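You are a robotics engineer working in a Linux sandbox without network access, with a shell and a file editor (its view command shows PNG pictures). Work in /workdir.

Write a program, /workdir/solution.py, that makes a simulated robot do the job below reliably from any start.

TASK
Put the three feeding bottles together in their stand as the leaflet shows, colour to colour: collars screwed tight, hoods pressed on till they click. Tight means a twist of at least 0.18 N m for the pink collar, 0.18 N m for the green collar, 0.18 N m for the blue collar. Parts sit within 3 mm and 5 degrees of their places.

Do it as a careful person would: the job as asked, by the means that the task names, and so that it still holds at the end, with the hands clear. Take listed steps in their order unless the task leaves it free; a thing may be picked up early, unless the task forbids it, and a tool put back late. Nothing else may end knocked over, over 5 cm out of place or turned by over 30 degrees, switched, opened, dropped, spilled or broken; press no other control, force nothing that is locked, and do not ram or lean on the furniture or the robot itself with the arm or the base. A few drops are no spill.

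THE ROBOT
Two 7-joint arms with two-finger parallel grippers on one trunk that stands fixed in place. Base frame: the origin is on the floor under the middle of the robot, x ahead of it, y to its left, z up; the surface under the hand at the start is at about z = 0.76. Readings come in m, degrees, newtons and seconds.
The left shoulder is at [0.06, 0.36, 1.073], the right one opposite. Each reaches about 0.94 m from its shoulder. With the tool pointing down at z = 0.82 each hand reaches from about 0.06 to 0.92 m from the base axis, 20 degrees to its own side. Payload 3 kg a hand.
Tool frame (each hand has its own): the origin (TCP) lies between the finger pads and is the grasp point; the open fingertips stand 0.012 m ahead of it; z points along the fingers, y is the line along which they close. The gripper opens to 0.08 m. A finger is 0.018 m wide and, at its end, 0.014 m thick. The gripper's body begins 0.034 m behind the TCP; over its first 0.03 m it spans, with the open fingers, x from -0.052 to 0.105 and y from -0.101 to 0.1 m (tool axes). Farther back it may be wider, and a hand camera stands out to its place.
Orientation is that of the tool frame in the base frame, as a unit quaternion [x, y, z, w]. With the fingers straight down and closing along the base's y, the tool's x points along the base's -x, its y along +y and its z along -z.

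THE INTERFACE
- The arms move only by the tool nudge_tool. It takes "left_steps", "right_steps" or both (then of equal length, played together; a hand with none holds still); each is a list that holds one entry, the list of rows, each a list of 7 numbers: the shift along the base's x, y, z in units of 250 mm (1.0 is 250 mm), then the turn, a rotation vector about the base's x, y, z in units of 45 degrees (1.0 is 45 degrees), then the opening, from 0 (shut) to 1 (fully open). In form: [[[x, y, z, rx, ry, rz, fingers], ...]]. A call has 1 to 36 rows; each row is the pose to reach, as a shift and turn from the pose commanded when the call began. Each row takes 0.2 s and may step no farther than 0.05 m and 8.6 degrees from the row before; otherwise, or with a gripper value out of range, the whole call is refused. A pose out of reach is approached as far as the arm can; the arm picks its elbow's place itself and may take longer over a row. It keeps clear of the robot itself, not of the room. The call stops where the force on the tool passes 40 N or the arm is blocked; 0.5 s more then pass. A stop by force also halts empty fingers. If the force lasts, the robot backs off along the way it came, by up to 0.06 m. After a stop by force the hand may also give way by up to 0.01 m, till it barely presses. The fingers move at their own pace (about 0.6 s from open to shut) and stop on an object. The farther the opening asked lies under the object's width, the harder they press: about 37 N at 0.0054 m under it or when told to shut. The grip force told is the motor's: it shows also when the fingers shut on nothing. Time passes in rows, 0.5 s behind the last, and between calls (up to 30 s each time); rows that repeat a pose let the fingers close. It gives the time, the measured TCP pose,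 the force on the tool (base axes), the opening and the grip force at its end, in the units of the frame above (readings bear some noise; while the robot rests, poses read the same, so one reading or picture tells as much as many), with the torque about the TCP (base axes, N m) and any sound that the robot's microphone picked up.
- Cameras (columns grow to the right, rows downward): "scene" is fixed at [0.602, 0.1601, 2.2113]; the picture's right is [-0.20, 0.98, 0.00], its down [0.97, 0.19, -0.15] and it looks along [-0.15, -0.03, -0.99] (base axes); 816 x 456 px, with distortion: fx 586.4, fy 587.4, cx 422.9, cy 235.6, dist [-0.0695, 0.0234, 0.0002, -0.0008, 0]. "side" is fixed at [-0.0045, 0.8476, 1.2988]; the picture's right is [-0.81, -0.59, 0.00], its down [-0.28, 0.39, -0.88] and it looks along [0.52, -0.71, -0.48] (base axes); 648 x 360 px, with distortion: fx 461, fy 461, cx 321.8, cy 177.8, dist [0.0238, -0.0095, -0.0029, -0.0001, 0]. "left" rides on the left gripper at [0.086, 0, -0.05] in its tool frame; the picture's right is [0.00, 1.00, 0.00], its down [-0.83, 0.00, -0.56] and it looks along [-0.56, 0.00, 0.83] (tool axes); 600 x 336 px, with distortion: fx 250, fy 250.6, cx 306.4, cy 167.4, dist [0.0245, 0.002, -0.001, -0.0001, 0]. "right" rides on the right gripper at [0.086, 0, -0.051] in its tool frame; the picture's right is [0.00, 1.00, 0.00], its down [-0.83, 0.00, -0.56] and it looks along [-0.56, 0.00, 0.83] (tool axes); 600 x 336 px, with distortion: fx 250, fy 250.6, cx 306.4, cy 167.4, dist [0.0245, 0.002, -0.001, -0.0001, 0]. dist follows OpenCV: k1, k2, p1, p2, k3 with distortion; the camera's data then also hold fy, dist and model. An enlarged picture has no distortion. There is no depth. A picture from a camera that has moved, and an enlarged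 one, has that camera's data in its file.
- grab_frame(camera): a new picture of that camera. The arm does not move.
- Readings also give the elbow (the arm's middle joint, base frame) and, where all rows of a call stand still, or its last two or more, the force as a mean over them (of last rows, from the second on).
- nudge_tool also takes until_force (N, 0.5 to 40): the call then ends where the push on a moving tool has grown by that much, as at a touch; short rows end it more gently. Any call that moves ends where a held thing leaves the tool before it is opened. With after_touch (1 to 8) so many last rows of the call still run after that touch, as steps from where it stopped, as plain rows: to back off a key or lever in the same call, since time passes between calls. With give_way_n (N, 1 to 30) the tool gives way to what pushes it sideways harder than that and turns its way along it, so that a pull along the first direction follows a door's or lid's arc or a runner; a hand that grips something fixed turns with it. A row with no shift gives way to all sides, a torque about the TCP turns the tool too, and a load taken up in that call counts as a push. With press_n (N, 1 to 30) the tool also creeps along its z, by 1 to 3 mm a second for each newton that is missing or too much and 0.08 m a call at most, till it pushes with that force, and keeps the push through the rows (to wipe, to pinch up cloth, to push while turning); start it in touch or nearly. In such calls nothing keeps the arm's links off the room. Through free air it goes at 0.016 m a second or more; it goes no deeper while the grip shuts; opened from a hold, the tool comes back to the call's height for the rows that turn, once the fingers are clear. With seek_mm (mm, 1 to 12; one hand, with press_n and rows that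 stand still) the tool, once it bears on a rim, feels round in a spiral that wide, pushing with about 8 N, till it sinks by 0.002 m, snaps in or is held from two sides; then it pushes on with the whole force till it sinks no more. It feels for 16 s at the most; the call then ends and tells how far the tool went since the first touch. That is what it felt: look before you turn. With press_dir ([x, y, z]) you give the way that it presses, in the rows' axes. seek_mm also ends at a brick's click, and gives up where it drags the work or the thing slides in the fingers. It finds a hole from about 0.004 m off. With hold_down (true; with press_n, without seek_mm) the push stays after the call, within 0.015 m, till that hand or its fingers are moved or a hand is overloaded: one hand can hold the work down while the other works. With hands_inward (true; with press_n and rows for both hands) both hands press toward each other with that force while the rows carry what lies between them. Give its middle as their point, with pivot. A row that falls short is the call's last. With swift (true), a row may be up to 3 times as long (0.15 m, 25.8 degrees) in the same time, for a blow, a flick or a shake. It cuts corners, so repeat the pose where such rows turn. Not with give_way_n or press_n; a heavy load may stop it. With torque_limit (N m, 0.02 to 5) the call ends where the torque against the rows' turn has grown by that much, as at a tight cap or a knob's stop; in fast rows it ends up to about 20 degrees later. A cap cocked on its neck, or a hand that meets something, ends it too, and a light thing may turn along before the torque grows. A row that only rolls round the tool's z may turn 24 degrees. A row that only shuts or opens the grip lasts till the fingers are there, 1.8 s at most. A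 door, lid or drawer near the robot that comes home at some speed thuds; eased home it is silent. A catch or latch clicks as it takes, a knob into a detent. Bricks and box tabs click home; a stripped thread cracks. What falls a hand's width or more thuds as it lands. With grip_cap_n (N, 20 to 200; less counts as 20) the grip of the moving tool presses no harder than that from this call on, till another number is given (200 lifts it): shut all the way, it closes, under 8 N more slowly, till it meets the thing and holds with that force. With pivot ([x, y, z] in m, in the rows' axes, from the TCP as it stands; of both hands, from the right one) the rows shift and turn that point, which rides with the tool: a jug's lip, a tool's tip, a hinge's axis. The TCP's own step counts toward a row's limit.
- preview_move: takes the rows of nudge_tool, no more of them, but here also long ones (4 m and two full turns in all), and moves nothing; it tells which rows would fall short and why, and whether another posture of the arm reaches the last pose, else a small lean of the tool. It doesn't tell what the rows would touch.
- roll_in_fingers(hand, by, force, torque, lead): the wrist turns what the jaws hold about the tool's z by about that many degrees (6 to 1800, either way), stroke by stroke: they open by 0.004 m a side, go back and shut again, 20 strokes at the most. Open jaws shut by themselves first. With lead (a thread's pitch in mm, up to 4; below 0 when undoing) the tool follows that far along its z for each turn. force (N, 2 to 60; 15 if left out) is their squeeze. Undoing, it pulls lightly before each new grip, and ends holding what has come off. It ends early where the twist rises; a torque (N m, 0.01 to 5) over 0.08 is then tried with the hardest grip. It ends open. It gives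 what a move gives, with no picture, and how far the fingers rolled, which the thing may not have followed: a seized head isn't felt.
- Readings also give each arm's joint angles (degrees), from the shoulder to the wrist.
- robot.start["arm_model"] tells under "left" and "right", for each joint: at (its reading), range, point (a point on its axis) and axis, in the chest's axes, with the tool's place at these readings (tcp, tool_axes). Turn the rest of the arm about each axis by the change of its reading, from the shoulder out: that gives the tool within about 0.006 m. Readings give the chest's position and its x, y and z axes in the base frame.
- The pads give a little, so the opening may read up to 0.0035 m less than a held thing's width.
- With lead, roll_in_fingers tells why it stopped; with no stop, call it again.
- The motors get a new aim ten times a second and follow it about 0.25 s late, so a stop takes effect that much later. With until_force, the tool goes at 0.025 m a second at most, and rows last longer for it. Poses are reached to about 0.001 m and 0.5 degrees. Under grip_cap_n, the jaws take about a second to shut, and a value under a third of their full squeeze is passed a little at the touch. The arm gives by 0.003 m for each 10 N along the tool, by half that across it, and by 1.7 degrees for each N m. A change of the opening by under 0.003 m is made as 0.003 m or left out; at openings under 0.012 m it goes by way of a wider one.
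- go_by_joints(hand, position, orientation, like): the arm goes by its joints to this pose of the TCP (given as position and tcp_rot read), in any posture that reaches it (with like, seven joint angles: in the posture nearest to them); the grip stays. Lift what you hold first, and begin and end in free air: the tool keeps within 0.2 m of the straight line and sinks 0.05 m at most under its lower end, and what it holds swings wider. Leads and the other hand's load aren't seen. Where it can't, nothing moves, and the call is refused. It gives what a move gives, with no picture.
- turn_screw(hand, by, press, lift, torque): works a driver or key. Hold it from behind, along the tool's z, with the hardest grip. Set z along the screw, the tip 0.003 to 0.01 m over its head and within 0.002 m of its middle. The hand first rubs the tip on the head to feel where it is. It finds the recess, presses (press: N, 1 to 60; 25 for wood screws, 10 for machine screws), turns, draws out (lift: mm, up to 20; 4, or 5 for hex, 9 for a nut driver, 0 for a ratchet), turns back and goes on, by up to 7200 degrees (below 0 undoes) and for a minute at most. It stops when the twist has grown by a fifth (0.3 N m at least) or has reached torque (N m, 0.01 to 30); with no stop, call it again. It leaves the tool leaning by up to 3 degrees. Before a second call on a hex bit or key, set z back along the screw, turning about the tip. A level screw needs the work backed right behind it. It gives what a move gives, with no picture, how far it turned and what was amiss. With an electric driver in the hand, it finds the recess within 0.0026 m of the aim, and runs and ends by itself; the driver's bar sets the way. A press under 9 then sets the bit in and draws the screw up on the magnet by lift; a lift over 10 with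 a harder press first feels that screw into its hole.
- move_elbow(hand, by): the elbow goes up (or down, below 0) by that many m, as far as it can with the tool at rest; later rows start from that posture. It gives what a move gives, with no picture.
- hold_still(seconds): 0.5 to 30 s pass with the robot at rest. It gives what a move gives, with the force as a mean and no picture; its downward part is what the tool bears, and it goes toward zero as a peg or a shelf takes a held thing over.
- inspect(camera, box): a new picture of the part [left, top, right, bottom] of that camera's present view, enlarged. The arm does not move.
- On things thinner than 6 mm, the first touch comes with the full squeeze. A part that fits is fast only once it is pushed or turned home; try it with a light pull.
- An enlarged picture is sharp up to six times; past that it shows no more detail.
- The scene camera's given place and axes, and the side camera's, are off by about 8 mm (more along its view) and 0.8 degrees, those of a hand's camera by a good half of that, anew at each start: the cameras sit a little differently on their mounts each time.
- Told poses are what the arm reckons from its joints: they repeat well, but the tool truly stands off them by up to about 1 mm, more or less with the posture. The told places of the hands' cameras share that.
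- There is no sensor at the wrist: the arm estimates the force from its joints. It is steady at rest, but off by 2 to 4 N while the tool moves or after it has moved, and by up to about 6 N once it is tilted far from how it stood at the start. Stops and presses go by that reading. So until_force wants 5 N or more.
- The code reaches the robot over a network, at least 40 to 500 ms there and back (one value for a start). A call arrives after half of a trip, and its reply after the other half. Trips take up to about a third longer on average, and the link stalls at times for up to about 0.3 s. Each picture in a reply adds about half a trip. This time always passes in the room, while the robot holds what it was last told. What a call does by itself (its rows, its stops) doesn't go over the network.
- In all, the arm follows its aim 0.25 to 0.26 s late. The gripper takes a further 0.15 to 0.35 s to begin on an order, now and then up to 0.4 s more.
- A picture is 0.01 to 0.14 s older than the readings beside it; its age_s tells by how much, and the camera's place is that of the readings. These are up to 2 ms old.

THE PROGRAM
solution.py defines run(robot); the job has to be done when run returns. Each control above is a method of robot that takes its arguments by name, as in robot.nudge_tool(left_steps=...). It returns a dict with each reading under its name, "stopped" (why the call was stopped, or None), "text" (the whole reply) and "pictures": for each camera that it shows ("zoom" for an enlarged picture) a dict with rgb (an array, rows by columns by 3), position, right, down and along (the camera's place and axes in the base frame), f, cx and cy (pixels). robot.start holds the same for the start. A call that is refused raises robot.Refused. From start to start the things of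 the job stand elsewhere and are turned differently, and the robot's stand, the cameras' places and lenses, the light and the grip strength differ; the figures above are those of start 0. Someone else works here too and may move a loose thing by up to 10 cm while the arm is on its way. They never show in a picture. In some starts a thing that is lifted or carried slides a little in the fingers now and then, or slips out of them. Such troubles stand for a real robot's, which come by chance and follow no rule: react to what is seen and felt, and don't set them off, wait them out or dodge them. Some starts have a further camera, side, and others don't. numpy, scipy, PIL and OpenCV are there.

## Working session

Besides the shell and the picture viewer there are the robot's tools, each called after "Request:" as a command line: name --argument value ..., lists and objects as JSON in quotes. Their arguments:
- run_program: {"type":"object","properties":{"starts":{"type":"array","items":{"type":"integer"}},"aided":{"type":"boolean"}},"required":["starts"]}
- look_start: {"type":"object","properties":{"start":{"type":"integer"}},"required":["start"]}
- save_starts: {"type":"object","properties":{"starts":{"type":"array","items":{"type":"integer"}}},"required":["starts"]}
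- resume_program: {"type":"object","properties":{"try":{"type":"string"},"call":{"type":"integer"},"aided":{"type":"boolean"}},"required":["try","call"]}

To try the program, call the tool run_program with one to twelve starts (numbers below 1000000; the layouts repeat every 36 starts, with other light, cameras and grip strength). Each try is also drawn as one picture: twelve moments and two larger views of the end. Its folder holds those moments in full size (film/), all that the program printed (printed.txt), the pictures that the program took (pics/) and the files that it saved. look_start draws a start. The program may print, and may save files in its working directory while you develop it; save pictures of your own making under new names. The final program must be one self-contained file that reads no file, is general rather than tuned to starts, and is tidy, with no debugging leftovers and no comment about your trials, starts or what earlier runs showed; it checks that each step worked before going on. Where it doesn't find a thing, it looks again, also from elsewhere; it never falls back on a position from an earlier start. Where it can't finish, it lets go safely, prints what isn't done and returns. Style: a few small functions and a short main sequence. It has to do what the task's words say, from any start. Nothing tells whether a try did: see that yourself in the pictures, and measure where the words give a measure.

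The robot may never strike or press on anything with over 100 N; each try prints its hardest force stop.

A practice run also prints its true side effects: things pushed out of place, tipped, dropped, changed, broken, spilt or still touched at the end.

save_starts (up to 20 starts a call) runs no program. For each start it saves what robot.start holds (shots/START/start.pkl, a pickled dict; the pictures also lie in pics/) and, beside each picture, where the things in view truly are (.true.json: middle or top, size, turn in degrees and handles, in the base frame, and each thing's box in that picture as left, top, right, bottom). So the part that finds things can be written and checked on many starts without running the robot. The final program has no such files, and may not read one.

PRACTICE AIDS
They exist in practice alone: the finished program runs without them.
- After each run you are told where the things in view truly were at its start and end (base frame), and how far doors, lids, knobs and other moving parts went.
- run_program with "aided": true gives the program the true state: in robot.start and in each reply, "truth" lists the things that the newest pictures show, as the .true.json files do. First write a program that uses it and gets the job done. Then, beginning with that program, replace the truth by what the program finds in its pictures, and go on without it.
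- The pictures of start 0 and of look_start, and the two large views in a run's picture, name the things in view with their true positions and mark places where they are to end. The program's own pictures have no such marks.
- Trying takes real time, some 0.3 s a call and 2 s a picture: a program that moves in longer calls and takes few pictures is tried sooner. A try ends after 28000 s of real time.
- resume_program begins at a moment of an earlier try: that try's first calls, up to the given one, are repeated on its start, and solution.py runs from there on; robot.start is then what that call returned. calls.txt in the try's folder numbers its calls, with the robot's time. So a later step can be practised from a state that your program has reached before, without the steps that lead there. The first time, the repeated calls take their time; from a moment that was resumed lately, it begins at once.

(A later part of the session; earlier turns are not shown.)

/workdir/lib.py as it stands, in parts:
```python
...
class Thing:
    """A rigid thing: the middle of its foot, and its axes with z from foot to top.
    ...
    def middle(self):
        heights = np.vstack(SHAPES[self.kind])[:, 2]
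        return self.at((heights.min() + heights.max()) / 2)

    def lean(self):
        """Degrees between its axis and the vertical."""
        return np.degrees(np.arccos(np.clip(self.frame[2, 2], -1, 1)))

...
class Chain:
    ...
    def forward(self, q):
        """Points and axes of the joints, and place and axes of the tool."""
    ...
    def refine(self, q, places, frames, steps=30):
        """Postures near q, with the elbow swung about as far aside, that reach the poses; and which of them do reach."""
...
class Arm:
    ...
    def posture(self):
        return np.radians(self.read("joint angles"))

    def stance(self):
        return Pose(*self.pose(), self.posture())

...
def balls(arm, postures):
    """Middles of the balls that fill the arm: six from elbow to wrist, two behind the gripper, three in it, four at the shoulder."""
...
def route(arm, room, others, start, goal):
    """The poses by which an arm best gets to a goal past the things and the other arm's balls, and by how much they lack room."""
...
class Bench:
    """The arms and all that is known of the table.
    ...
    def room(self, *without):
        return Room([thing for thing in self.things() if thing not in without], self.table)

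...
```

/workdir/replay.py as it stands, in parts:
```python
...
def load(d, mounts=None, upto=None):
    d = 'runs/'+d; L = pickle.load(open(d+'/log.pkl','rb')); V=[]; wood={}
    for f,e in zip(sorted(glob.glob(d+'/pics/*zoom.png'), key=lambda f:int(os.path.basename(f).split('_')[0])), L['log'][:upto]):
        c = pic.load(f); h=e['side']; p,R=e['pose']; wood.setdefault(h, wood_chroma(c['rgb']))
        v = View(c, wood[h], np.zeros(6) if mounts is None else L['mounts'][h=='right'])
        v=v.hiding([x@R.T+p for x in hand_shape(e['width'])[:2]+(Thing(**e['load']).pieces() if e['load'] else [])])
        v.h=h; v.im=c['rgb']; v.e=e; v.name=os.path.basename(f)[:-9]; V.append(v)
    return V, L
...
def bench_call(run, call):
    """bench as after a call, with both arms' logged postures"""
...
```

View /workdir/runs/034_start64/film.png

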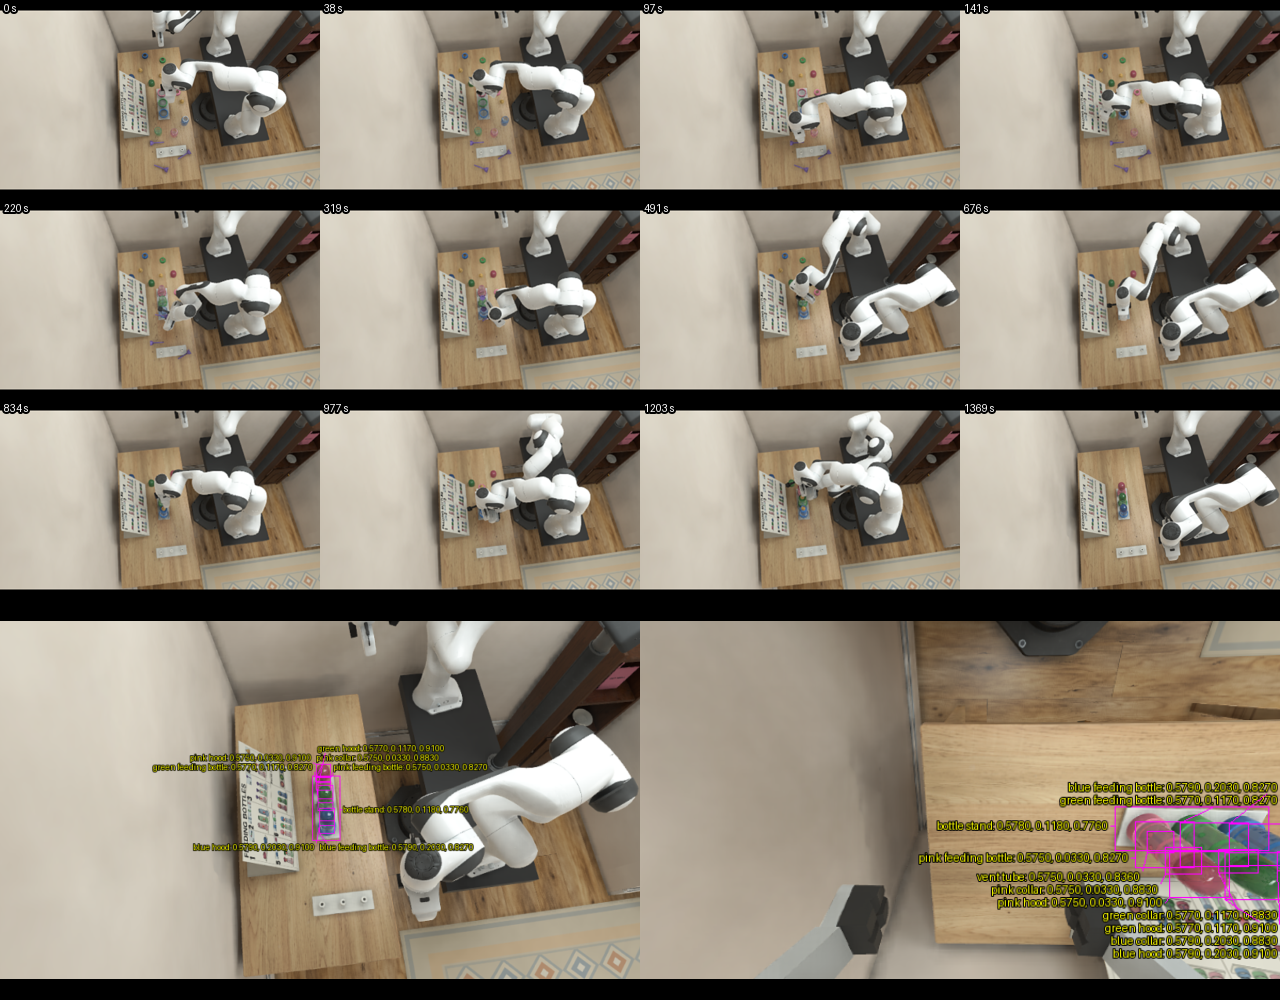

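```bash
cd /workdir && cat > t32.py <<'E'
from replay import *
np.set_printoptions(suppress=True,linewidth=200)
b=bench_call('034_start64',645); a=b.arms[1]
way,lack=route(a,b.room(),balls(b.arms[0],b.arms[0].posture()[None]),a.stance(),a.home); print(lack,[(p.place.round(3),np.degrees(p.posture).round()) for p in way])
rows=[]
for f in sorted(glob.glob('runs/034*/trace.txt')):
    b=Bench(_F(int(f.split('start')[1][:2]))) if 0 else bench_call(f.split('/')[1],5); prev={}
    for l in open(f):
        m=re.match(r'\s*(\d+)\s+([\d.]+)\s+([lr]) (\w+).*?\[([^\]]*)\] F.* q (\[.*\])',l)
        if not m: continue
        q=np.radians(eval(m[6])); s=m[3]; c=b.arms[s=='r'].chain
        if s in prev and m[4] in('rise','carry','hold_bottle','back_off','pick') and 'stopped' not in l:
            p=prev[s]; P,R=c.forward(np.array([p,q]))[2:]
            if np.linalg.norm(P[0]-P[1])>.09 and np.abs(R[0]-R[1]).max()<.06:
                x=p[None]
                for k in np.linspace(0,1,13)[1:]: x,_=c.refine(x,(P[0]+k*(P[1]-P[0]))[None],R[1:],3)
                y,_=c.refine(p[None],P[1:],R[1:])
                rows.append((np.degrees(np.abs(x-q).max()),np.degrees(np.abs(y-q).max()),f[9:16],m[1],m[4],np.degrees(p).round(),np.degrees(q).round(),np.degrees(x[0]).round()))
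        prev[s]=q
E=np.array([r[:2] for r in rows]); print(len(E),np.percentile(E,[50,90,99,100],axis=0).round(1))
for r in sorted(rows,key=lambda r:-r[0])[:10]: print(*r[2:])
E
python3 t32.py
```

```text
-0.010000005662441256 [(array([0.529, 0.034, 1.23 ]), array([ 140.,   43., -107.,  122.,    8.,   28.,   41.])), (array([ 0.38, -0.31,  1.23]), array([  8., -35.,  -0., 127.,   1.,  98.,   8.])), (array([ 0.38, -0.31,  1.17]), array([  8., -36.,  -0., 137.,   1.,  90.,   8.]))]
637 [[ 0.5  2. ]
 [ 2.5 13.3]
 [18.1 40.8]
 [38.9 60.1]]
start63 179 rise [  67.   17.  -51.  141.  -10.    0. -146.] [ 127.    9. -110.  139.  -12.   16. -148.] [  93.  -10.  -77.  135.  -51.   26. -121.]
start71 458 hold_bottle [157.  70. -84. 150.  38.  24.  57.] [146.  63. -70. 150.  18.  10.  82.] [149.  71. -68. 148.  44.  15.  63.]
start69 493 rise [ -51.   39.   54.  137. -102.  -23.   25.] [ -57.   24.   65.  130. -119.  -33.   58.] [ -63.   34.   76.  126. -141.  -26.   78.]
start69 545 rise [ -50.   40.   54.  137. -102.  -22.   25.] [ -56.   24.   64.  130. -119.  -33.   58.] [ -62.   34.   75.  126. -141.  -26.   78.]
start69 476 rise [ -52.   40.   54.  137. -102.  -23.   25.] [ -59.   26.   67.  130. -121.  -32.   59.] [ -63.   35.   76.  126. -141.  -26.   77.]
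start69 519 rise [ -52.   41.   55.  137. -104.  -21.   26.] [ -58.   25.   66.  130. -120.  -32.   59.] [ -63.   34.   75.  127. -139.  -26.   76.]
start67 203 pick [ -11.   15.   12.  124.   11.   16. -203.] [ -16.   34.   14.  122.  -12.   -1. -187.] [ -12.   33.   12.  122.    6.   -1. -202.]
start71 226 carry [  38.   -4.   -1.  160.  -10.   38. -196.] [  32.   12.   -4.  138.  -11.   43. -206.] [  14.   12.   13.  138.  -16.   44. -202.]
start66 576 hold_bottle [123.  36. -62. 119. -45.  30. 110.] [126.  59. -63. 119. -18.  16. 100.] [121.  53. -59. 118. -36.  19. 112.]
start71 485 hold_bottle [140.  36. -78. 134. -38.  31. 112.] [135.  58. -68. 134. -10.  18. 101.] [132.  52. -67. 133. -26.  20. 112.]
```

```bash
cd /workdir && ctx(){ grep -n "$2" runs/034_start$1/trace.txt | sed -n "${5:-1}p" | cut -d: -f1 | { read n; sed -n "$((n-$3)),$((n+$4))p" runs/034_start$1/trace.txt | sed 's/stopped in row \([0-9]*\).*as was asked/STOP/; s/; the commanded.* q/ q/; s/, /,/g; s/  */ /g' | cut -c1-190; }; }; echo 71; ctx 71 REFUSED 3 9; echo 60; ctx 60 "collar is not seen" 9 1; echo 66; ctx 66 "collar is not seen" 5 0; echo 68; ctx 68 "collar is not seen" 5 0;  echo 61; ctx 61 "hood is not seen" 5 0; echo 66; ctx 66 "teat is not seen" 6 0; declare -f ctx > ctx.sh; sed -i 's/runs\/034_start/runs\/${R:-034}_start/g' ctx.sh
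```

```text
71
 437 799.8 == hold_bottle right cost 1.9 open 0.072 blue bottle
 438 805.3 l park [0.3702,0.5002,1.1701] F [-1.4,-0.6,-0.6] Tz -0.05 w 0.064 q [-22,-34,0,135,-4,88,-22]
 439 811.2 r go [0.3683,0.003,1.2304] F [1.3,2.5,-3.0] Tz -0.16 w 0.064 q [162,68,-120,136,19,48,44]
 439 811.2 REFUSED it found no way there; nothing moved [0.36856074960001917,0.00241355831034557,0.9674430574540419] [157.0,71.0,-84.0,150.0,41.0,24.0,55.0]
 439 811.2 r go [0.3683,0.003,1.2304] F [1.3,2.5,-3.0] Tz -0.16 w 0.064 q [162,68,-120,136,19,48,44]
 440 813.1 r go [0.3726,0.0303,1.0907] F [3.0,2.9,0.7] Tz -0.18 w 0.064 q [159,70,-101,142,30,36,49]
 440 813.1 REFUSED it found no way there; nothing moved [0.36856074960001917,0.00241355831034557,0.9674430574540419] [157.0,71.0,-84.0,150.0,41.0,24.0,55.0]
 440 813.1 r go [0.3726,0.0303,1.0907] F [3.0,2.9,0.7] Tz -0.18 w 0.064 q [159,70,-101,142,30,36,49]
 441 814.6 r go [0.3717,0.0232,1.0256] F [1.8,2.9,-0.3] Tz -0.17 w 0.064 q [158,70,-92,146,34,30,53]
 441 814.6 REFUSED it found no way there; nothing moved [0.36856074960001917,0.00241355831034557,0.9674430574540419] [157.0,71.0,-84.0,150.0,41.0,24.0,55.0]
 441 814.6 r go [0.3717,0.0232,1.0256] F [1.8,2.9,-0.3] Tz -0.17 w 0.064 q [158,70,-92,146,34,30,53]
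 441 814.6 REFUSED it found no way there; nothing moved [0.37045488086736855,0.014034120668723393,0.9951101985401523] [158.0,71.0,-88.0,148.0,38.0,27.0,54.0]
 441 814.6 r go [0.3717,0.0232,1.0256] F [1.8,2.9,-0.3] Tz -0.17 w 0.064 q [158,70,-92,146,34,30,53]
60
 589 1008.9 r rise [0.3608,-0.0735,0.8575] F [2.1,-2.6,0.1] Tz -0.11 w 0.0518 q [34,15,8,132,4,62,9]
 590 1010.5 r carry [0.3646,-0.0617,0.8574] F [2.0,-1.9,2.7] Tz -0.07 w 0.0518 q [34,16,8,130,4,63,9]
 591 1012.1 r rise [0.3648,-0.0613,0.934] F [2.4,-2.5,1.6] Tz -0.03 w 0.0518 q [33,8,8,128,5,73,9]
 592 1013.7 r carry [0.393,0.0156,0.9333] F [2.1,-1.7,1.8] Tz 0.02 w 0.0518 q [36,19,10,112,5,78,14]
 593 1015.1 r rise [0.3923,0.0156,0.9891] F [2.3,-0.7,0.9] Tz 0.02 w 0.0518 q [36,15,11,109,6,85,15]
 594 1017.1 r go [0.4364,0.1374,0.989] F [2.2,-1.4,2.0] Tz -0.09 w 0.0518 q [51,38,2,72,3,99,7]
 595 1017.1 look 98 right confirm
 596 1017.1 look 99 right line_up
 596 1017.1 fit note_top nipple moved [0.0,0.0,0.0] turned 0.0 match 0.00 [0.4345,0.1355,0.9096]
 596 1017.1 !! the green collar is not seen where it was
 596 1017.1 == recover
66
 666 1283.6 r rise [0.344,0.1214,0.989] F [0.2,-0.9,1.2] Tz 0.25 w 0.0521 q [29,19,25,107,16,74,46]
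 667 1286.4 r go [0.4354,0.1898,0.9885] F [-1.1,-0.4,0.6] Tz 0.13 w 0.0521 q [59,49,0,54,-8,105,-16]
 668 1286.4 look 110 right confirm
 669 1286.4 look 111 right line_up
 669 1286.4 fit note_top nipple moved [0.0,0.0,0.0] turned 0.0 match 0.00 [0.4353,0.1877,0.9096]
 669 1286.4 !! the pink collar is not seen where it was
68
 596 1221.2 r rise [0.4842,-0.0006,0.9887] F [1.1,1.9,-1.9] Tz -0.02 w 0.0519 q [23,22,13,101,12,84,31]
 597 1223.1 r go [0.4851,0.0661,0.9886] F [0.7,1.7,-1.2] Tz 0.14 w 0.0519 q [44,34,1,79,-1,97,1]
 598 1223.1 look 89 right confirm
 599 1223.1 look 90 right line_up
 599 1223.1 fit note_top nipple moved [0.0,0.0,0.0] turned 0.0 match 0.00 [0.4838,0.0643,0.9096]
 599 1223.1 !! the blue collar is not seen where it was
61
 676 1310.0 r jaws [0.4848,-0.3386,0.9851] F [0.7,-1.3,3.5] Tz -0.04 w 0.0696 q [3,-14,0,148,0,46,4]
 677 1312.5 r pick [0.4848,-0.3386,0.8398] F [0.2,0.0,0.7] Tz -0.02 w 0.0696 q [3,8,0,152,0,21,4]
 678 1312.5 look 119 right pick
 678 1312.5 fit pick green hood moved [-0.5,1.3,0.0] turned 0.0 match 0.36 [0.4843,-0.3373,0.7848]
 678 1312.5 fit pick green hood moved [-2.9,-5.2,-0.0] turned 0.0 match 0.03 [0.4814,-0.3425,0.7847]
 678 1312.5 !! the green hood is not seen where it was
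66
 255 521.2 look 63 right confirm
 256 522.9 r jaws [0.4667,-0.2902,0.9819] F [1.1,-0.3,0.2] Tz 0.05 w 0.0459 q [10,-16,0,150,0,45,-6]
 257 525.4 r pick [0.4669,-0.2906,0.8365] F [-0.5,0.1,1.2] Tz 0.05 w 0.0459 q [10,7,0,154,0,20,-5]
 258 525.4 look 64 right pick
 258 525.4 fit pick teat moved [-0.4,1.1,0.0] turned 0.0 match 0.22 [0.4665,-0.2894,0.7821]
 258 525.4 fit pick teat moved [0.0,0.0,0.0] turned 0.0 match 0.00 [0.4665,-0.2894,0.7821]
 258 525.4 !! the teat is not seen where it was
```

```bash
cd /workdir && cat t20.py | cut -c1-250; cat src/c_view.py; R=034 python3 t20.py 3 60:99 66:111 68:90 61:119 66:64 61:118
```

```text
# looks with the bench's things overlaid: t20.py cols RUN:idx ...
from t16 import *
def show(run,i,W=600,H=400):
    v,=views_of(run,[i]); b=bench_at(run,i); e=v.e
    k=min(W/v.im.shape[1],H/v.im.shape[0]); im=cv2.resize(v.im,None,fx=k,fy=k,interpolation=cv2.INTER_CUBIC)
    T=[(t,(255,0,0)) for t in b.things()]+[(Thing(**e['state']['loads'][e['side']=='right']).placed(*e['pose']),(0,255,0))]*bool(e['load']) if e['load'] else [(t,(255,0,0)) for t in b.things()]
    for t,col in T:
        for u in (v.project(v.outline(t)[0])+.5)*k-.5:
            if 0<=u[0]<im.shape[1]-1 and 0<=u[1]<im.shape[0]-1: im[int(round(u[1])),int(round(u[0]))]=col
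    out=np.zeros((H,W,3),np.uint8); out[:im.shape[0],:im.shape[1]]=im[:H,:W]
    cv2.putText(out,f'{run[-3:]}:{i} {e["who"]} c{e["call"]}',(5,15),0,.55,(255,255,255),2)
    return out
def runname(a,base=os.environ.get('R','029')): return f'{base}_start'+a if 'start' not in a else a
if __name__=='__main__':
    sheet([show(runname(a.split(':')[0]),int(a.split(':')[1])) for a in sys.argv[2:]],int(sys.argv[1]))
TABLE_MIDDLE = np.dstack([*np.mgrid[0.36:0.6:0.004, -0.35:0.6:0.004], np.full((60, 238), TABLE)])


def chroma(rgb):
    logs = np.log(cv2.GaussianBlur(rgb.astype(np.float32), (0, 0), 0.9) + 6)
    return logs[..., [0, 2]] - logs[..., 1:2]


def wood_chroma(rgb, pixels):
    """Colour of the table top, the commonest among the pixels that are not overexposed; all other colours are judged against it."""
    values = sample(np.dstack([chroma(rgb), np.float32(rgb.max(2))]), pixels, (np.nan,) * 3).reshape(-1, 3)
    values = values[values[:, 2] <= max(246, np.nanpercentile(values[:, 2], 20)), :2]
    wood = values[KDTree(values).query_ball_point(values[::20], 0.04, return_length=True).argmax() * 20]
    for _ in range(3):
        wood = values[np.linalg.norm(values - wood, axis=1) < 0.04].mean(0)
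    return wood


def tints(rgb, wood):
    """For each colour a picture that is about 1 or more where it shows and 0 elsewhere."""
    red, blue = np.moveaxis(chroma(rgb) - wood, -1, 0)
    warm, pale = 0.86 * red + 0.5 * blue, 0.86 * blue - 0.5 * red
    wedges = {"pink": (warm - 0.04, 1.5 * (0.48 - pale), 3 * pale + 0.1),
              "green": (-warm - 0.05, 1.5 * (0.5 - pale), 3 * pale + 0.15),
              "blue": (pale - 0.29, 2.5 * (0.17 - warm), 2 * warm + 1.1),
              "purple": (warm - 0.08, 1.5 * (pale - 0.33)),
              "amber": (-1.4 * pale - 0.04, warm + 0.45),
              "white": (1.1 * pale - 0.04, 2 * (0.5 - pale), 0.4 - 2 * np.abs(warm)),
              "wood": (0.4 - 2.5 * np.hypot(warm, pale),)}
    return {name: np.maximum(0, np.minimum.reduce(wedge)) / np.float32(0.2) for name, wedge in wedges.items()}


def sample(image, pixels, outside=0.0):
    return cv2.remap(image, np.float32(pixels), None, cv2.INTER_LINEAR, borderMode=cv2.BORDER_CONSTANT, borderValue=outside)


def paint(image, corners, value):
    cv2.fillConvexPoly(image, cv2.convexHull(np.int32(np.clip(corners, -8000, 8000) * 8)), value, shift=3)


class View:
    """A picture of a hand's camera; mount is that camera's error (shift and turn along its own axes)."""

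    def __init__(self, picture, wood, mount):
        self.told = np.array(picture["position"]), np.array([picture[k] for k in ("right", "down", "along")]).T
        self.f, self.centre = picture["f"], np.array([picture["cx"], picture["cy"]])
        self.remount(mount)
        self.wood = wood_chroma(picture["rgb"], self.project(TABLE_MIDDLE)) if wood is None else wood
        self.hues = np.float32(picture["rgb"] - 0.75 * picture["rgb"].mean(2, keepdims=True))
        self.tints = tints(picture["rgb"], self.wood)
        self.clear = np.ones(picture["rgb"].shape[:2], np.float32)

    def remount(self, mount):
        eye, axes = self.told
        self.eye, self.axes = eye + axes @ mount[:3], axes @ turn(mount[3:])

    def project(self, points):
        local = (points - self.eye) @ self.axes
        return self.centre + self.f * local[..., :2] / np.maximum(local[..., 2:], 0.01)

    def hiding(self, pieces):
        """The view with all that these pieces cover marked as unseen."""
        view, clear = copy.copy(self), np.ones_like(self.clear)
        for piece in pieces:
            paint(clear, self.project(piece), 0)
        view.clear = self.clear * cv2.erode(clear, np.ones((9, 9)))
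        return view

    def within(self, place, frame):
        """The whole view, in a frame at this pose."""
        view = copy.copy(self)
        view.eye, view.axes, view.clear = (self.eye - place) @ frame, frame.T @ self.axes, np.ones_like(self.clear)
        return view

    def outline(self, thing):
        """Points on the thing's outline (base frame) and the outward normals there (in the picture)."""
        points, normals, hulls = [], [], []
        for piece in thing.pieces():
            hull = cv2.convexHull(np.float32(self.project(piece)), returnPoints=False).ravel()
            corners = piece[np.append(hull, hull[0])]
            sides = np.diff(self.project(corners), axis=0)
            lengths = np.linalg.norm(sides, axis=1) + 1e-9
            outward = sides[:, ::-1] * [1, -1] / lengths[:, None]
            stops = np.arange(0, lengths.sum(), max(2.0, lengths.sum() / 150))
            side, part = np.divmod(np.interp(stops, np.append(0, lengths.cumsum()), np.arange(len(corners))) * 0.999999, 1)
            side = side.astype(int)
            points.append(corners[side] + part[:, None] * (corners[side + 1] - corners[side]))
            normals.append(outward[side])
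            hulls.append((outward, (outward * self.project(corners[1:])).sum(1)))
        points, normals = np.vstack(points), np.vstack(normals)
        beside = self.project(points) + 0.2 * normals
        free = np.all([(beside @ outward.T > bounds).any(1) for outward, bounds in hulls], 0)
        return points[free], normals[free]

    def edges(self, thing, reach):
        """For the outline's points in view: the pixels to the edge that shows (nan if none), and how a shift changes that."""
        points, normals = self.outline(thing)
        pixels, normals = self.project(points)[:, None], normals[:, None]
        steps = np.arange(-reach - 3, reach + 2.1, 0.5)[:, None]
        tint = sample(self.tints[thing.colour], pixels + steps * normals, np.nan)
        drop = np.nan_to_num(tint[:, :-6] - tint[:, 6:])
        best = np.nan_to_num(np.minimum(drop, 1.5) - tint[:, 6:] - 0.4 * (steps[3:-3, 0] / reach) ** 2, nan=-9).argmax(1)
        across = steps[3 + best, None] + np.arange(-2.5, 4.1, 0.5)[:, None]
        colours = sample(self.hues, pixels + across * normals)
        colours = colours - colours[:, -2:].mean(1, keepdims=True)
        inner = colours[:, :2].mean(1, keepdims=True)
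        cover = np.clip((colours * inner).sum(2) / ((inner ** 2).sum(2) + 1), 0, 1)
        gaps = np.where(drop[np.arange(len(best)), best] > 0.25, across[:, 0, 0] - 0.25 + 0.5 * cover.sum(1), np.nan)
        local = (points - self.eye) @ self.axes
        pulls = np.c_[normals[:, 0], -(normals[:, 0] * local[:, :2]).sum(1) / local[:, 2]] * self.f / local[:, 2:] @ self.axes.T
        seen = sample(self.clear, pixels + [[-3], [3]] * normals).min(1) > 0.99
        return points[seen], gaps[seen], pulls[seen]


SLIDES = (0.01, 0.01, 0, 0, 0, 0.1)
FLOATS = (0.01, 0.01, 0.005, 0.1, 0.1, 0.1)
SWINGS = (0.005, 0.001, 0.005, 0, 0.1, 0)
SHIFTS = (0.005, 0.001, 0.005, 0, 0, 0)
SINKS = (0, 0.001, 0.005, 0, 0, 0)
MOUNT = (0.004, 0.004, 0.008, 0.008, 0.008, 0.008)


def fit(things, views, freedom=SLIDES, reach=0.008, mount=None):
    """Moves things as one body till their outlines lie on the edges seen; given a camera's mount, refines that as well."""
    spread = np.append(freedom, np.zeros(6) if mount is None else MOUNT)
    for span in np.geomspace(reach, 0.0015, 5):
        pivot, rows, misses, scales = things[0].middle(), [], [], []
        for view, thing in itertools.product(views, things):
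            detail = view.f / np.linalg.norm(thing.middle() - view.eye)
            points, gaps, pulls = view.edges(thing, max(2, round(span * detail)))
            rows.append(np.c_[pulls, np.cross(points - pivot, pulls), -pulls @ view.axes, -np.cross(points - view.eye, pulls) @ view.axes])
            misses.append(gaps)
            scales.append(np.full(len(gaps), max(0.7, span * detail / 4)))
        rows, misses, scales = np.vstack(rows) * spread, np.nan_to_num(np.concatenate(misses), nan=1e3), np.concatenate(scales)
        step, known = np.zeros(12), np.append(np.zeros(6), np.zeros(6) if mount is None else mount / MOUNT)
        for width in (8, 6, 4, 3, 3):
            weights = np.maximum(0, 1 - ((misses - rows @ step) / (width * scales)) ** 2) ** 2 / (3 * scales) ** 2
            step = np.linalg.solve(rows.T * weights @ rows + np.eye(12), rows.T @ (weights * misses) - known)
        left, step = misses - rows @ step, step * spread
        things = [thing.moved(step[:3], turn(step[3:6]), pivot) for thing in things]
        if mount is not None:
            mount += step[6:]
            for view in views:
                view.remount(mount)
    match = (np.abs(left) < 2 * scales).sum() / max(len(left), 30)
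    return [replace(thing, match=match) for thing in things]
```

View /workdir/v/a.png

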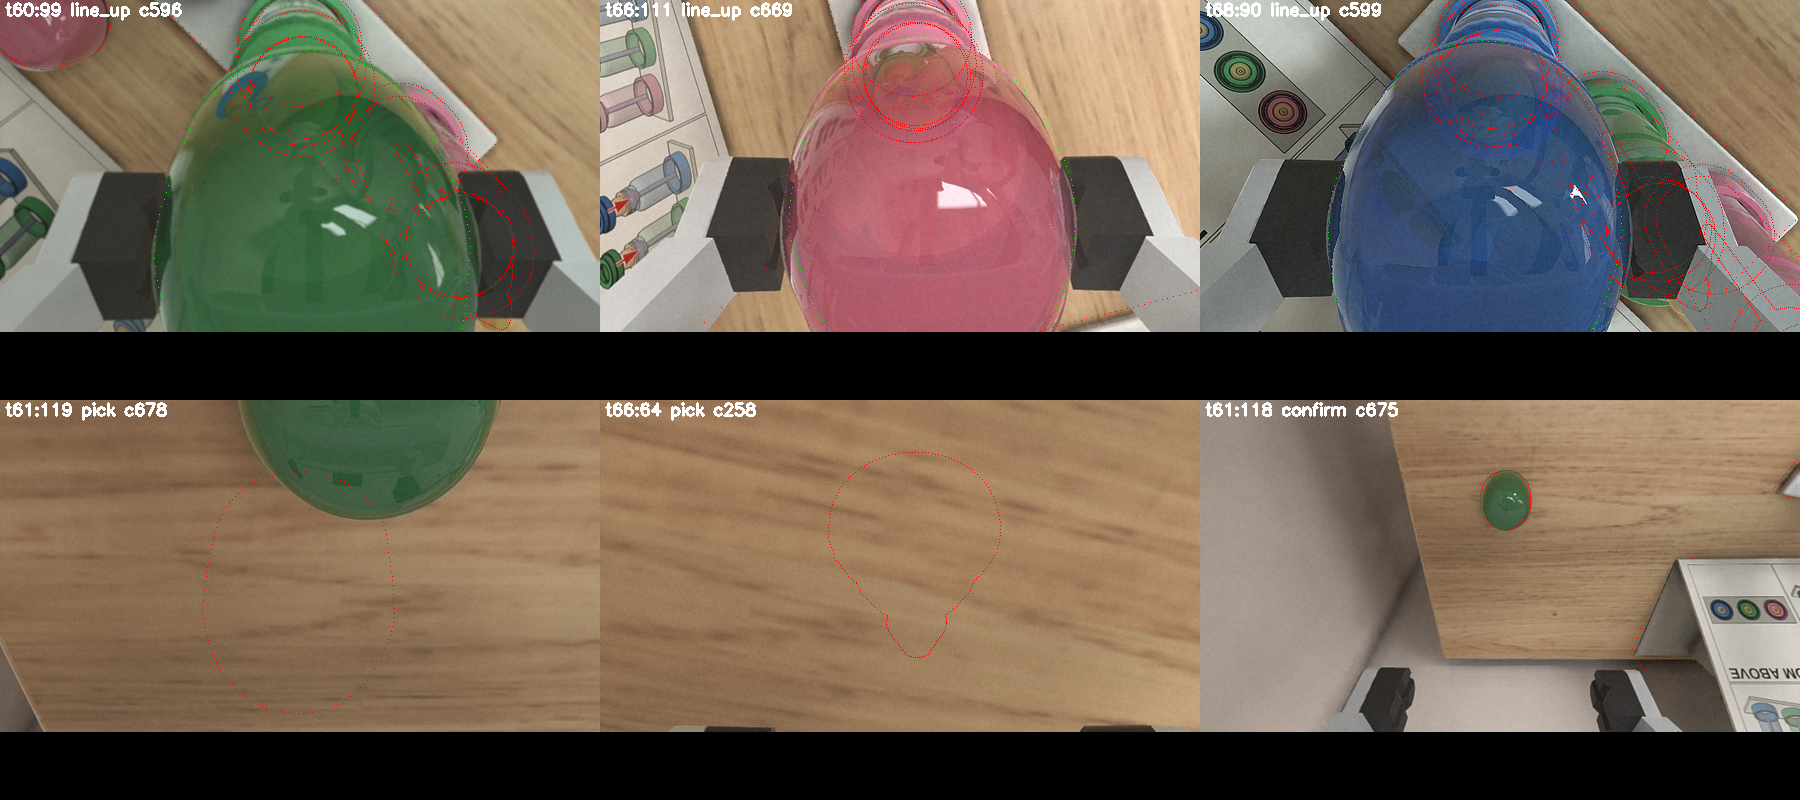

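```bash
cd /workdir && . ./ctx.sh; for s in 61 62 64 65; do for k in 1 2 3; do grep -c "!! .*slipped" runs/034_start$s/trace.txt | { read n; [ $k -le $n ] && { echo "-- $s $k"; ctx $s "!! .*slipped" 5 0 $k | sed 's/ q \[.*//; s/F \[[^]]*\] Tz [-0-9.]*//' | cut -c1-150; }; }; done; done
```

```text
-- 61 1
 421 808.3 l release_collar [0.4658,0.0839,0.9082]  w 0.0639
 422 809.6 l take_collar [0.4649,0.0842,0.9043]  w 0.0639
 423 811.8 l jaws [0.465,0.0839,0.9048]  w 0.045
 424 815.0 l press {'press_n': 20,'torque_limit': 1.0} [0.4674,0.083,0.9028]  0.08 w 0.045
 425 816.1 l jaws [0.4646,0.0842,0.9062]  w 0.0351 stopped in row 2 (left hand): the held thing left the tool
 425 816.1 !! the part slipped out of the fingers
-- 61 2
 443 848.8 l run_down [0.4662,0.0842,0.9069]  w 0.0642
 444 850.0 l take_collar [0.4664,0.084,0.9026]  w 0.0642
 445 852.1 l jaws [0.4662,0.0842,0.9032]  w 0.0456
 446 855.5 l press {'press_n': 20,'torque_limit': 1.0} [0.4681,0.0832,0.902]  0.17 w 0.0456
 447 856.6 l jaws [0.4659,0.0838,0.9061]  w 0.0276 stopped in row 2 (left hand): the held thing left the tool
 447 856.6 !! the part slipped out of the fingers
-- 61 3
 474 905.8 r run_down [0.4668,0.0841,0.9049]  w 0.0636
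 475 907.0 r take_collar [0.4661,0.085,0.9019]  w 0.0636
 476 909.1 r jaws [0.4665,0.0849,0.9024]  w 0.0462
 477 912.3 r press {'press_n': 20,'torque_limit': 1.0} [0.4671,0.0847,0.901]  0.03 w 0.0462
 478 913.4 r jaws [0.4659,0.0837,0.9057]  w 0.0282 stopped in row 2 (right hand): the held thing left the tool
 478 913.4 !! the part slipped out of the fingers
-- 62 1
 298 538.3 r carry [0.4591,0.0943,0.8543]  w 0.0467
 299 540.0 r carry [0.5229,0.1204,0.8539]  w 0.0467
 300 541.7 r rise [0.523,0.1204,0.9288]  w 0.0458
 301 543.4 r carry [0.5841,0.1466,0.9291]  w 0.0458
 302 544.9 r rise [0.5836,0.147,0.9852]  w 0.0368 stopped in row 4 (right hand): the held thing left the tool
 302 544.9 !! the green collar slipped out of the fingers
-- 62 2
 425 759.8 == line_up left pink
 426 762.0 l carry [0.5735,-0.0184,0.8143]  w 0.0458
 427 763.2 l rise [0.5735,-0.0188,0.8538]  w 0.0458
 428 765.0 l carry [0.5775,-0.005,0.8535]  w 0.0458
 429 766.6 l rise [0.5773,-0.0047,0.93]  w 0.0368 stopped in row 5 (left hand): the held thing left the tool
 429 766.6 !! the pink collar slipped out of the fingers
-- 64 1
 53 93.9 l pick [0.6355,0.3446,0.8719]  w 0.0618
 54 96.0 l jaws [0.6362,0.3445,0.8719]  w 0.0396
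 55 97.2 l rise [0.6361,0.3449,0.9017]  w 0.0396
 55 97.2 == line_up left green
 56 100.1 l carry [0.6625,0.2571,0.9013]  w 0.0084 stopped in row 5 (left hand): the held thing left the tool
 56 100.1 !! the green bottle slipped out of the fingers
-- 64 2
 414 694.2 r jaws [0.5794,0.2047,0.8978]  w 0.0468
 415 695.6 r jaws [0.5794,0.2045,0.8974]  w 0.0639
 416 698.0 r release_collar [0.5796,0.2044,0.899]  w 0.0639
 417 699.0 r take_collar [0.5806,0.2044,0.8985]  w 0.0639
 418 701.0 r jaws [0.5837,0.2033,0.9067]  w 0.0 stopped in row 2 (right hand): the held thing left the tool
 418 701.0 !! the part slipped out of the fingers
-- 65 1
 112 193.6 fit check_load tube moved [-11.1,-1.2,14.6] turned 3.4 match 0.31 [0.0015,-0.0012,0.021]
 112 193.6 fit check_load tube moved [-0.0,0.3,1.8] turned 9.6 match 0.11 [0.012,0.0003,0.005]
 112 193.6 fit check_load tube moved [-14.7,-0.8,2.0] turned 22.9 match 0.28 [-0.0041,-0.0008,0.0022]
 112 193.6 == lay_down left
 113 202.8 l carry [0.4696,0.3429,0.8098]  w 0.0023 stopped in row 3 (left hand): the held thing left the tool
 113 202.8 !! the tube slipped out of the fingers
-- 65 2
 317 559.1 == line_up right blue
 318 560.5 r carry [0.4199,0.0437,0.8147]  w 0.0456
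 319 561.7 r rise [0.4195,0.0444,0.8553]  w 0.0456
 320 562.9 r carry [0.4429,0.0403,0.8551]  w 0.0456
 321 564.6 r rise [0.4432,0.0398,0.9293]  w 0.0357 stopped in row 5 (right hand): the held thing left the tool
 321 564.6 !! the blue collar slipped out of the fingers
-- 65 3
 465 812.5 r pick [0.3885,-0.109,0.785]  w 0.064
 466 814.4 r jaws [0.3884,-0.1091,0.7848]  w 0.0458
 467 815.6 r rise [0.3886,-0.1093,0.8149]  w 0.0458
 467 815.6 == line_up right pink
 468 818.5 r carry [0.3922,0.0395,0.815]  w 0.0357 stopped in row 8 (right hand): the held thing left the tool
 468 818.5 !! the pink collar slipped out of the fingers
```

```bash
cd /workdir && cat t30.py | cut -c1-220; cat t16.py | cut -c1-200; cat > t29b.py <<'E'
from replay import *
np.set_printoptions(suppress=True,linewidth=200)
for run,col in (('034_start62','green'),('034_start65','blue')):
    L=pickle.load(open(f'runs/{run}/log.pkl','rb'))
    for i,e in enumerate(L['log']):
        for t in e['state']['loose']:
            if t['kind']=='collar' and t['colour']==col and e['who']=='overview' and e['call']>300 and e['call']<380: print(run,i,e['call'],Thing(**t).middle().round(3),round(Thing(**t).lean()),round(t['match'],2),e['side'],e['pose'][0].round(2))
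E
python3 t29b.py | head -60
```

```text
# zoom on the odd loose parts after a survey: t30.py cols START:lookidx:kind ...
from t16 import *
ims=[]
for a in sys.argv[2:]:
    s,i,kind=a.split(':'); run=os.environ.get('R','030')+'_start'+s; i=int(i)
    v,=views_of(run,[i]); L=pickle.load(open(f'runs/{run}/log.pkl','rb')); c=L['log'][i]['call']
    nxt=[int(l.split()[0]) for l in open(f'runs/{run}/trace.txt') if '!!' in l and int(l.split()[0])>=c][0]
    S=L['states']; b=bench_call(run,min(k for k in S if k>nxt))
    t=max([t for t in b.loose if t.kind==kind],key=lambda t:t.lean())
    print(s,t,t.middle().round(3),round(t.lean()),round(azimuth(t.frame[:,2])),round(t.match,2),'stand',b.rings()[1].place.round(3),round(azimuth(b.rings()[1].frame[:,0])))
    k=4; u=v.project(t.middle()); half=np.array([75,50])
    M=np.array([[k,0,k*(half[0]-u[0])],[0,k,k*(half[1]-u[1])]]); im=cv2.warpAffine(v.im,M,(600,400),flags=cv2.INTER_CUBIC)
    for p in (v.project(v.outline(t)[0])-u+half)*k:
        if 0<=p[0]<599 and 0<=p[1]<399: im[int(p[1]):int(p[1])+2,int(p[0]):int(p[0])+2]=(255,0,0)
    cv2.putText(im,a,(5,15),0,.55,(255,255,255),2); ims.append(im)
sheet(ims,int(sys.argv[1]))
# surveys of a run: match of stack landmarks (present) and of absent ones; note_parts
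from replay import *
import replay
def views_of(run, idx):
    d='runs/'+run; L=pickle.load(open(d+'/log.pkl','rb')); fs=sorted(glob.glob(d+'/pics/*zoom.png'), key=lambda f:int(os.path.basename(f).split('_')[0])); V=[]
    for i in idx:
        e=L['log'][i]; k=e['side']=='right'; c=pic.load(fs[i]); p,R=e['pose']
        v=View(c,e['state']['woods'][k],L['mounts'][k]).hiding([x@R.T+p for x in hand_shape(e['width'])[:2]+(Thing(**e['load']).pieces() if e['load'] else [])]); v.im=c['rgb']; v.e=e; V.append(v)
    return V
def surveys(run):
    L=pickle.load(open('runs/'+run+'/log.pkl','rb')); o=[i for i,e in enumerate(L['log']) if e['who']=='overview']
    return [o[k:k+5] for k in range(0,len(o),5)]
if __name__=='__main__':
  run=sys.argv[1]
  for k in map(int,sys.argv[2:]):
    idx=surveys(run)[k]; V=views_of(run,idx); b=bench_at(run,idx[-1]+(k==0)*7); t0=time.time()
    for a in b.arms: a.load=None
    b.note_furniture(V); print('survey',k,idx[0],[r.place[:2].round(4).tolist() for r in b.rings()], round(b.rings()[0].match,2))
    for c,st in b.stacks.items():
        print(' ',c,len(st)-1,'top %.2f'%fit([landmark_of(st)],V)[0].match, end='; ')
        while st[1:] and fit([landmark_of(st)],V)[0].match<.2: st.pop()
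        if len(st)<6:
            kind=KINDS[len(st)-1]; nxt=Thing(kind,{"tube": "purple", "teat": "amber"}.get(kind, c),np.append(st[0].place[:2],TABLE+HANDLING[kind].seat),np.eye(3))
            print('absent',kind,'%.2f'%fit([landmark_of(st+[nxt])],V)[0].match,'perched %.2f'%fit([replace(nxt,kind='flange' if kind=='tube' else kind,place=nxt.place+.005*UP)],V,FLOATS,.015)[0].match
    b.note_parts(V); b.note_perched(V)
    print('  ',[(str(p),p.middle().round(3).tolist(),round(p.lean()),round(p.match,2)) for p in b.loose], dict(b.missing()), [b.stage(c) for c in COLOURS], round(time.time()-t0,1))
034_start62 75 318 [0.575 0.152 0.77 ] 180 0.68 left [0.52 0.2  1.17]
034_start62 76 320 [0.575 0.152 0.77 ] 180 0.68 left [0.37 0.5  1.17]
034_start62 77 322 [0.575 0.152 0.77 ] 180 0.68 right [ 0.52 -0.2   1.17]
034_start62 78 324 [0.575 0.152 0.77 ] 180 0.68 right [ 0.36 -0.02  1.17]
034_start62 79 326 [0.575 0.152 0.77 ] 180 0.68 right [ 0.38 -0.31  1.17]
034_start62 80 328 [0.575 0.152 0.77 ] 180 0.66 left [0.33 0.25 1.17]
034_start62 81 330 [0.575 0.152 0.77 ] 180 0.66 left [0.6  0.45 1.17]
034_start62 82 333 [0.575 0.152 0.77 ] 180 0.66 right [ 0.62 -0.22  1.17]
034_start62 83 335 [0.575 0.152 0.77 ] 180 0.66 right [0.6  0.   1.17]
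034_start62 84 338 [0.574 0.151 0.77 ] 180 0.6 left [0.52 0.2  1.17]
034_start62 85 340 [0.574 0.151 0.77 ] 180 0.6 left [0.37 0.5  1.17]
034_start62 86 342 [0.574 0.151 0.77 ] 180 0.6 right [ 0.52 -0.2   1.17]
034_start62 87 344 [0.574 0.151 0.77 ] 180 0.6 right [ 0.36 -0.02  1.17]
034_start62 88 346 [0.574 0.151 0.77 ] 180 0.6 right [ 0.38 -0.31  1.17]
034_start62 89 348 [0.575 0.151 0.77 ] 180 0.67 left [0.33 0.25 1.17]
034_start62 90 350 [0.575 0.151 0.77 ] 180 0.67 left [0.6  0.45 1.17]
034_start62 91 353 [0.575 0.151 0.77 ] 180 0.67 right [ 0.62 -0.22  1.17]
034_start62 92 355 [0.575 0.151 0.77 ] 180 0.67 right [0.6  0.   1.17]
034_start62 93 358 [0.574 0.152 0.77 ] 180 0.6 left [0.52 0.2  1.17]
034_start62 94 360 [0.574 0.152 0.77 ] 180 0.6 left [0.37 0.5  1.17]
034_start62 95 362 [0.574 0.152 0.77 ] 180 0.6 right [ 0.52 -0.2   1.17]
034_start62 96 364 [0.574 0.152 0.77 ] 180 0.6 right [ 0.36 -0.02  1.17]
034_start62 97 366 [0.574 0.152 0.77 ] 180 0.6 right [ 0.38 -0.31  1.17]
034_start62 98 368 [0.575 0.153 0.77 ] 180 0.68 left [0.33 0.25 1.17]
034_start62 99 370 [0.575 0.153 0.77 ] 180 0.68 left [0.6  0.45 1.17]
034_start62 100 373 [0.575 0.153 0.77 ] 180 0.68 right [ 0.62 -0.22  1.17]
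034_start62 101 375 [0.575 0.153 0.77 ] 180 0.68 right [0.6  0.   1.17]
034_start62 102 378 [0.573 0.151 0.77 ] 180 0.59 left [0.52 0.2  1.17]
034_start65 87 337 [ 0.463 -0.009  0.77 ] 180 0.68 left [0.52 0.2  1.17]
034_start65 88 339 [ 0.463 -0.009  0.77 ] 180 0.68 left [0.37 0.5  1.17]
034_start65 89 341 [ 0.463 -0.009  0.77 ] 180 0.68 right [ 0.52 -0.2   1.17]
034_start65 90 343 [ 0.463 -0.009  0.77 ] 180 0.68 right [ 0.36 -0.02  1.17]
034_start65 91 345 [ 0.463 -0.009  0.77 ] 180 0.68 right [ 0.38 -0.31  1.17]
034_start65 92 347 [ 0.463 -0.009  0.77 ] 180 0.72 left [0.33 0.25 1.17]
034_start65 93 349 [ 0.463 -0.009  0.77 ] 180 0.72 left [0.6  0.45 1.17]
034_start65 94 352 [ 0.463 -0.009  0.77 ] 180 0.72 right [ 0.62 -0.22  1.17]
034_start65 95 354 [ 0.463 -0.009  0.77 ] 180 0.72 right [0.6  0.   1.17]
034_start65 96 357 [ 0.463 -0.01   0.77 ] 180 0.7 left [0.52 0.2  1.17]
034_start65 97 359 [ 0.463 -0.01   0.77 ] 180 0.7 left [0.37 0.5  1.17]
034_start65 98 361 [ 0.463 -0.01   0.77 ] 180 0.7 right [ 0.52 -0.2   1.17]
034_start65 99 363 [ 0.463 -0.01   0.77 ] 180 0.7 right [ 0.36 -0.02  1.17]
034_start65 100 365 [ 0.463 -0.01   0.77 ] 180 0.7 right [ 0.38 -0.31  1.17]
034_start65 101 367 [ 0.463 -0.009  0.77 ] 180 0.68 left [0.33 0.25 1.17]
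034_start65 102 369 [ 0.463 -0.009  0.77 ] 180 0.68 left [0.6  0.45 1.17]
034_start65 103 372 [ 0.463 -0.009  0.77 ] 180 0.68 right [ 0.62 -0.22  1.17]
034_start65 104 374 [ 0.463 -0.009  0.77 ] 180 0.68 right [0.6  0.   1.17]
034_start65 105 377 [ 0.463 -0.01   0.77 ] 180 0.65 left [0.52 0.2  1.17]
034_start65 106 379 [ 0.463 -0.01   0.77 ] 180 0.65 left [0.37 0.5  1.17]
```

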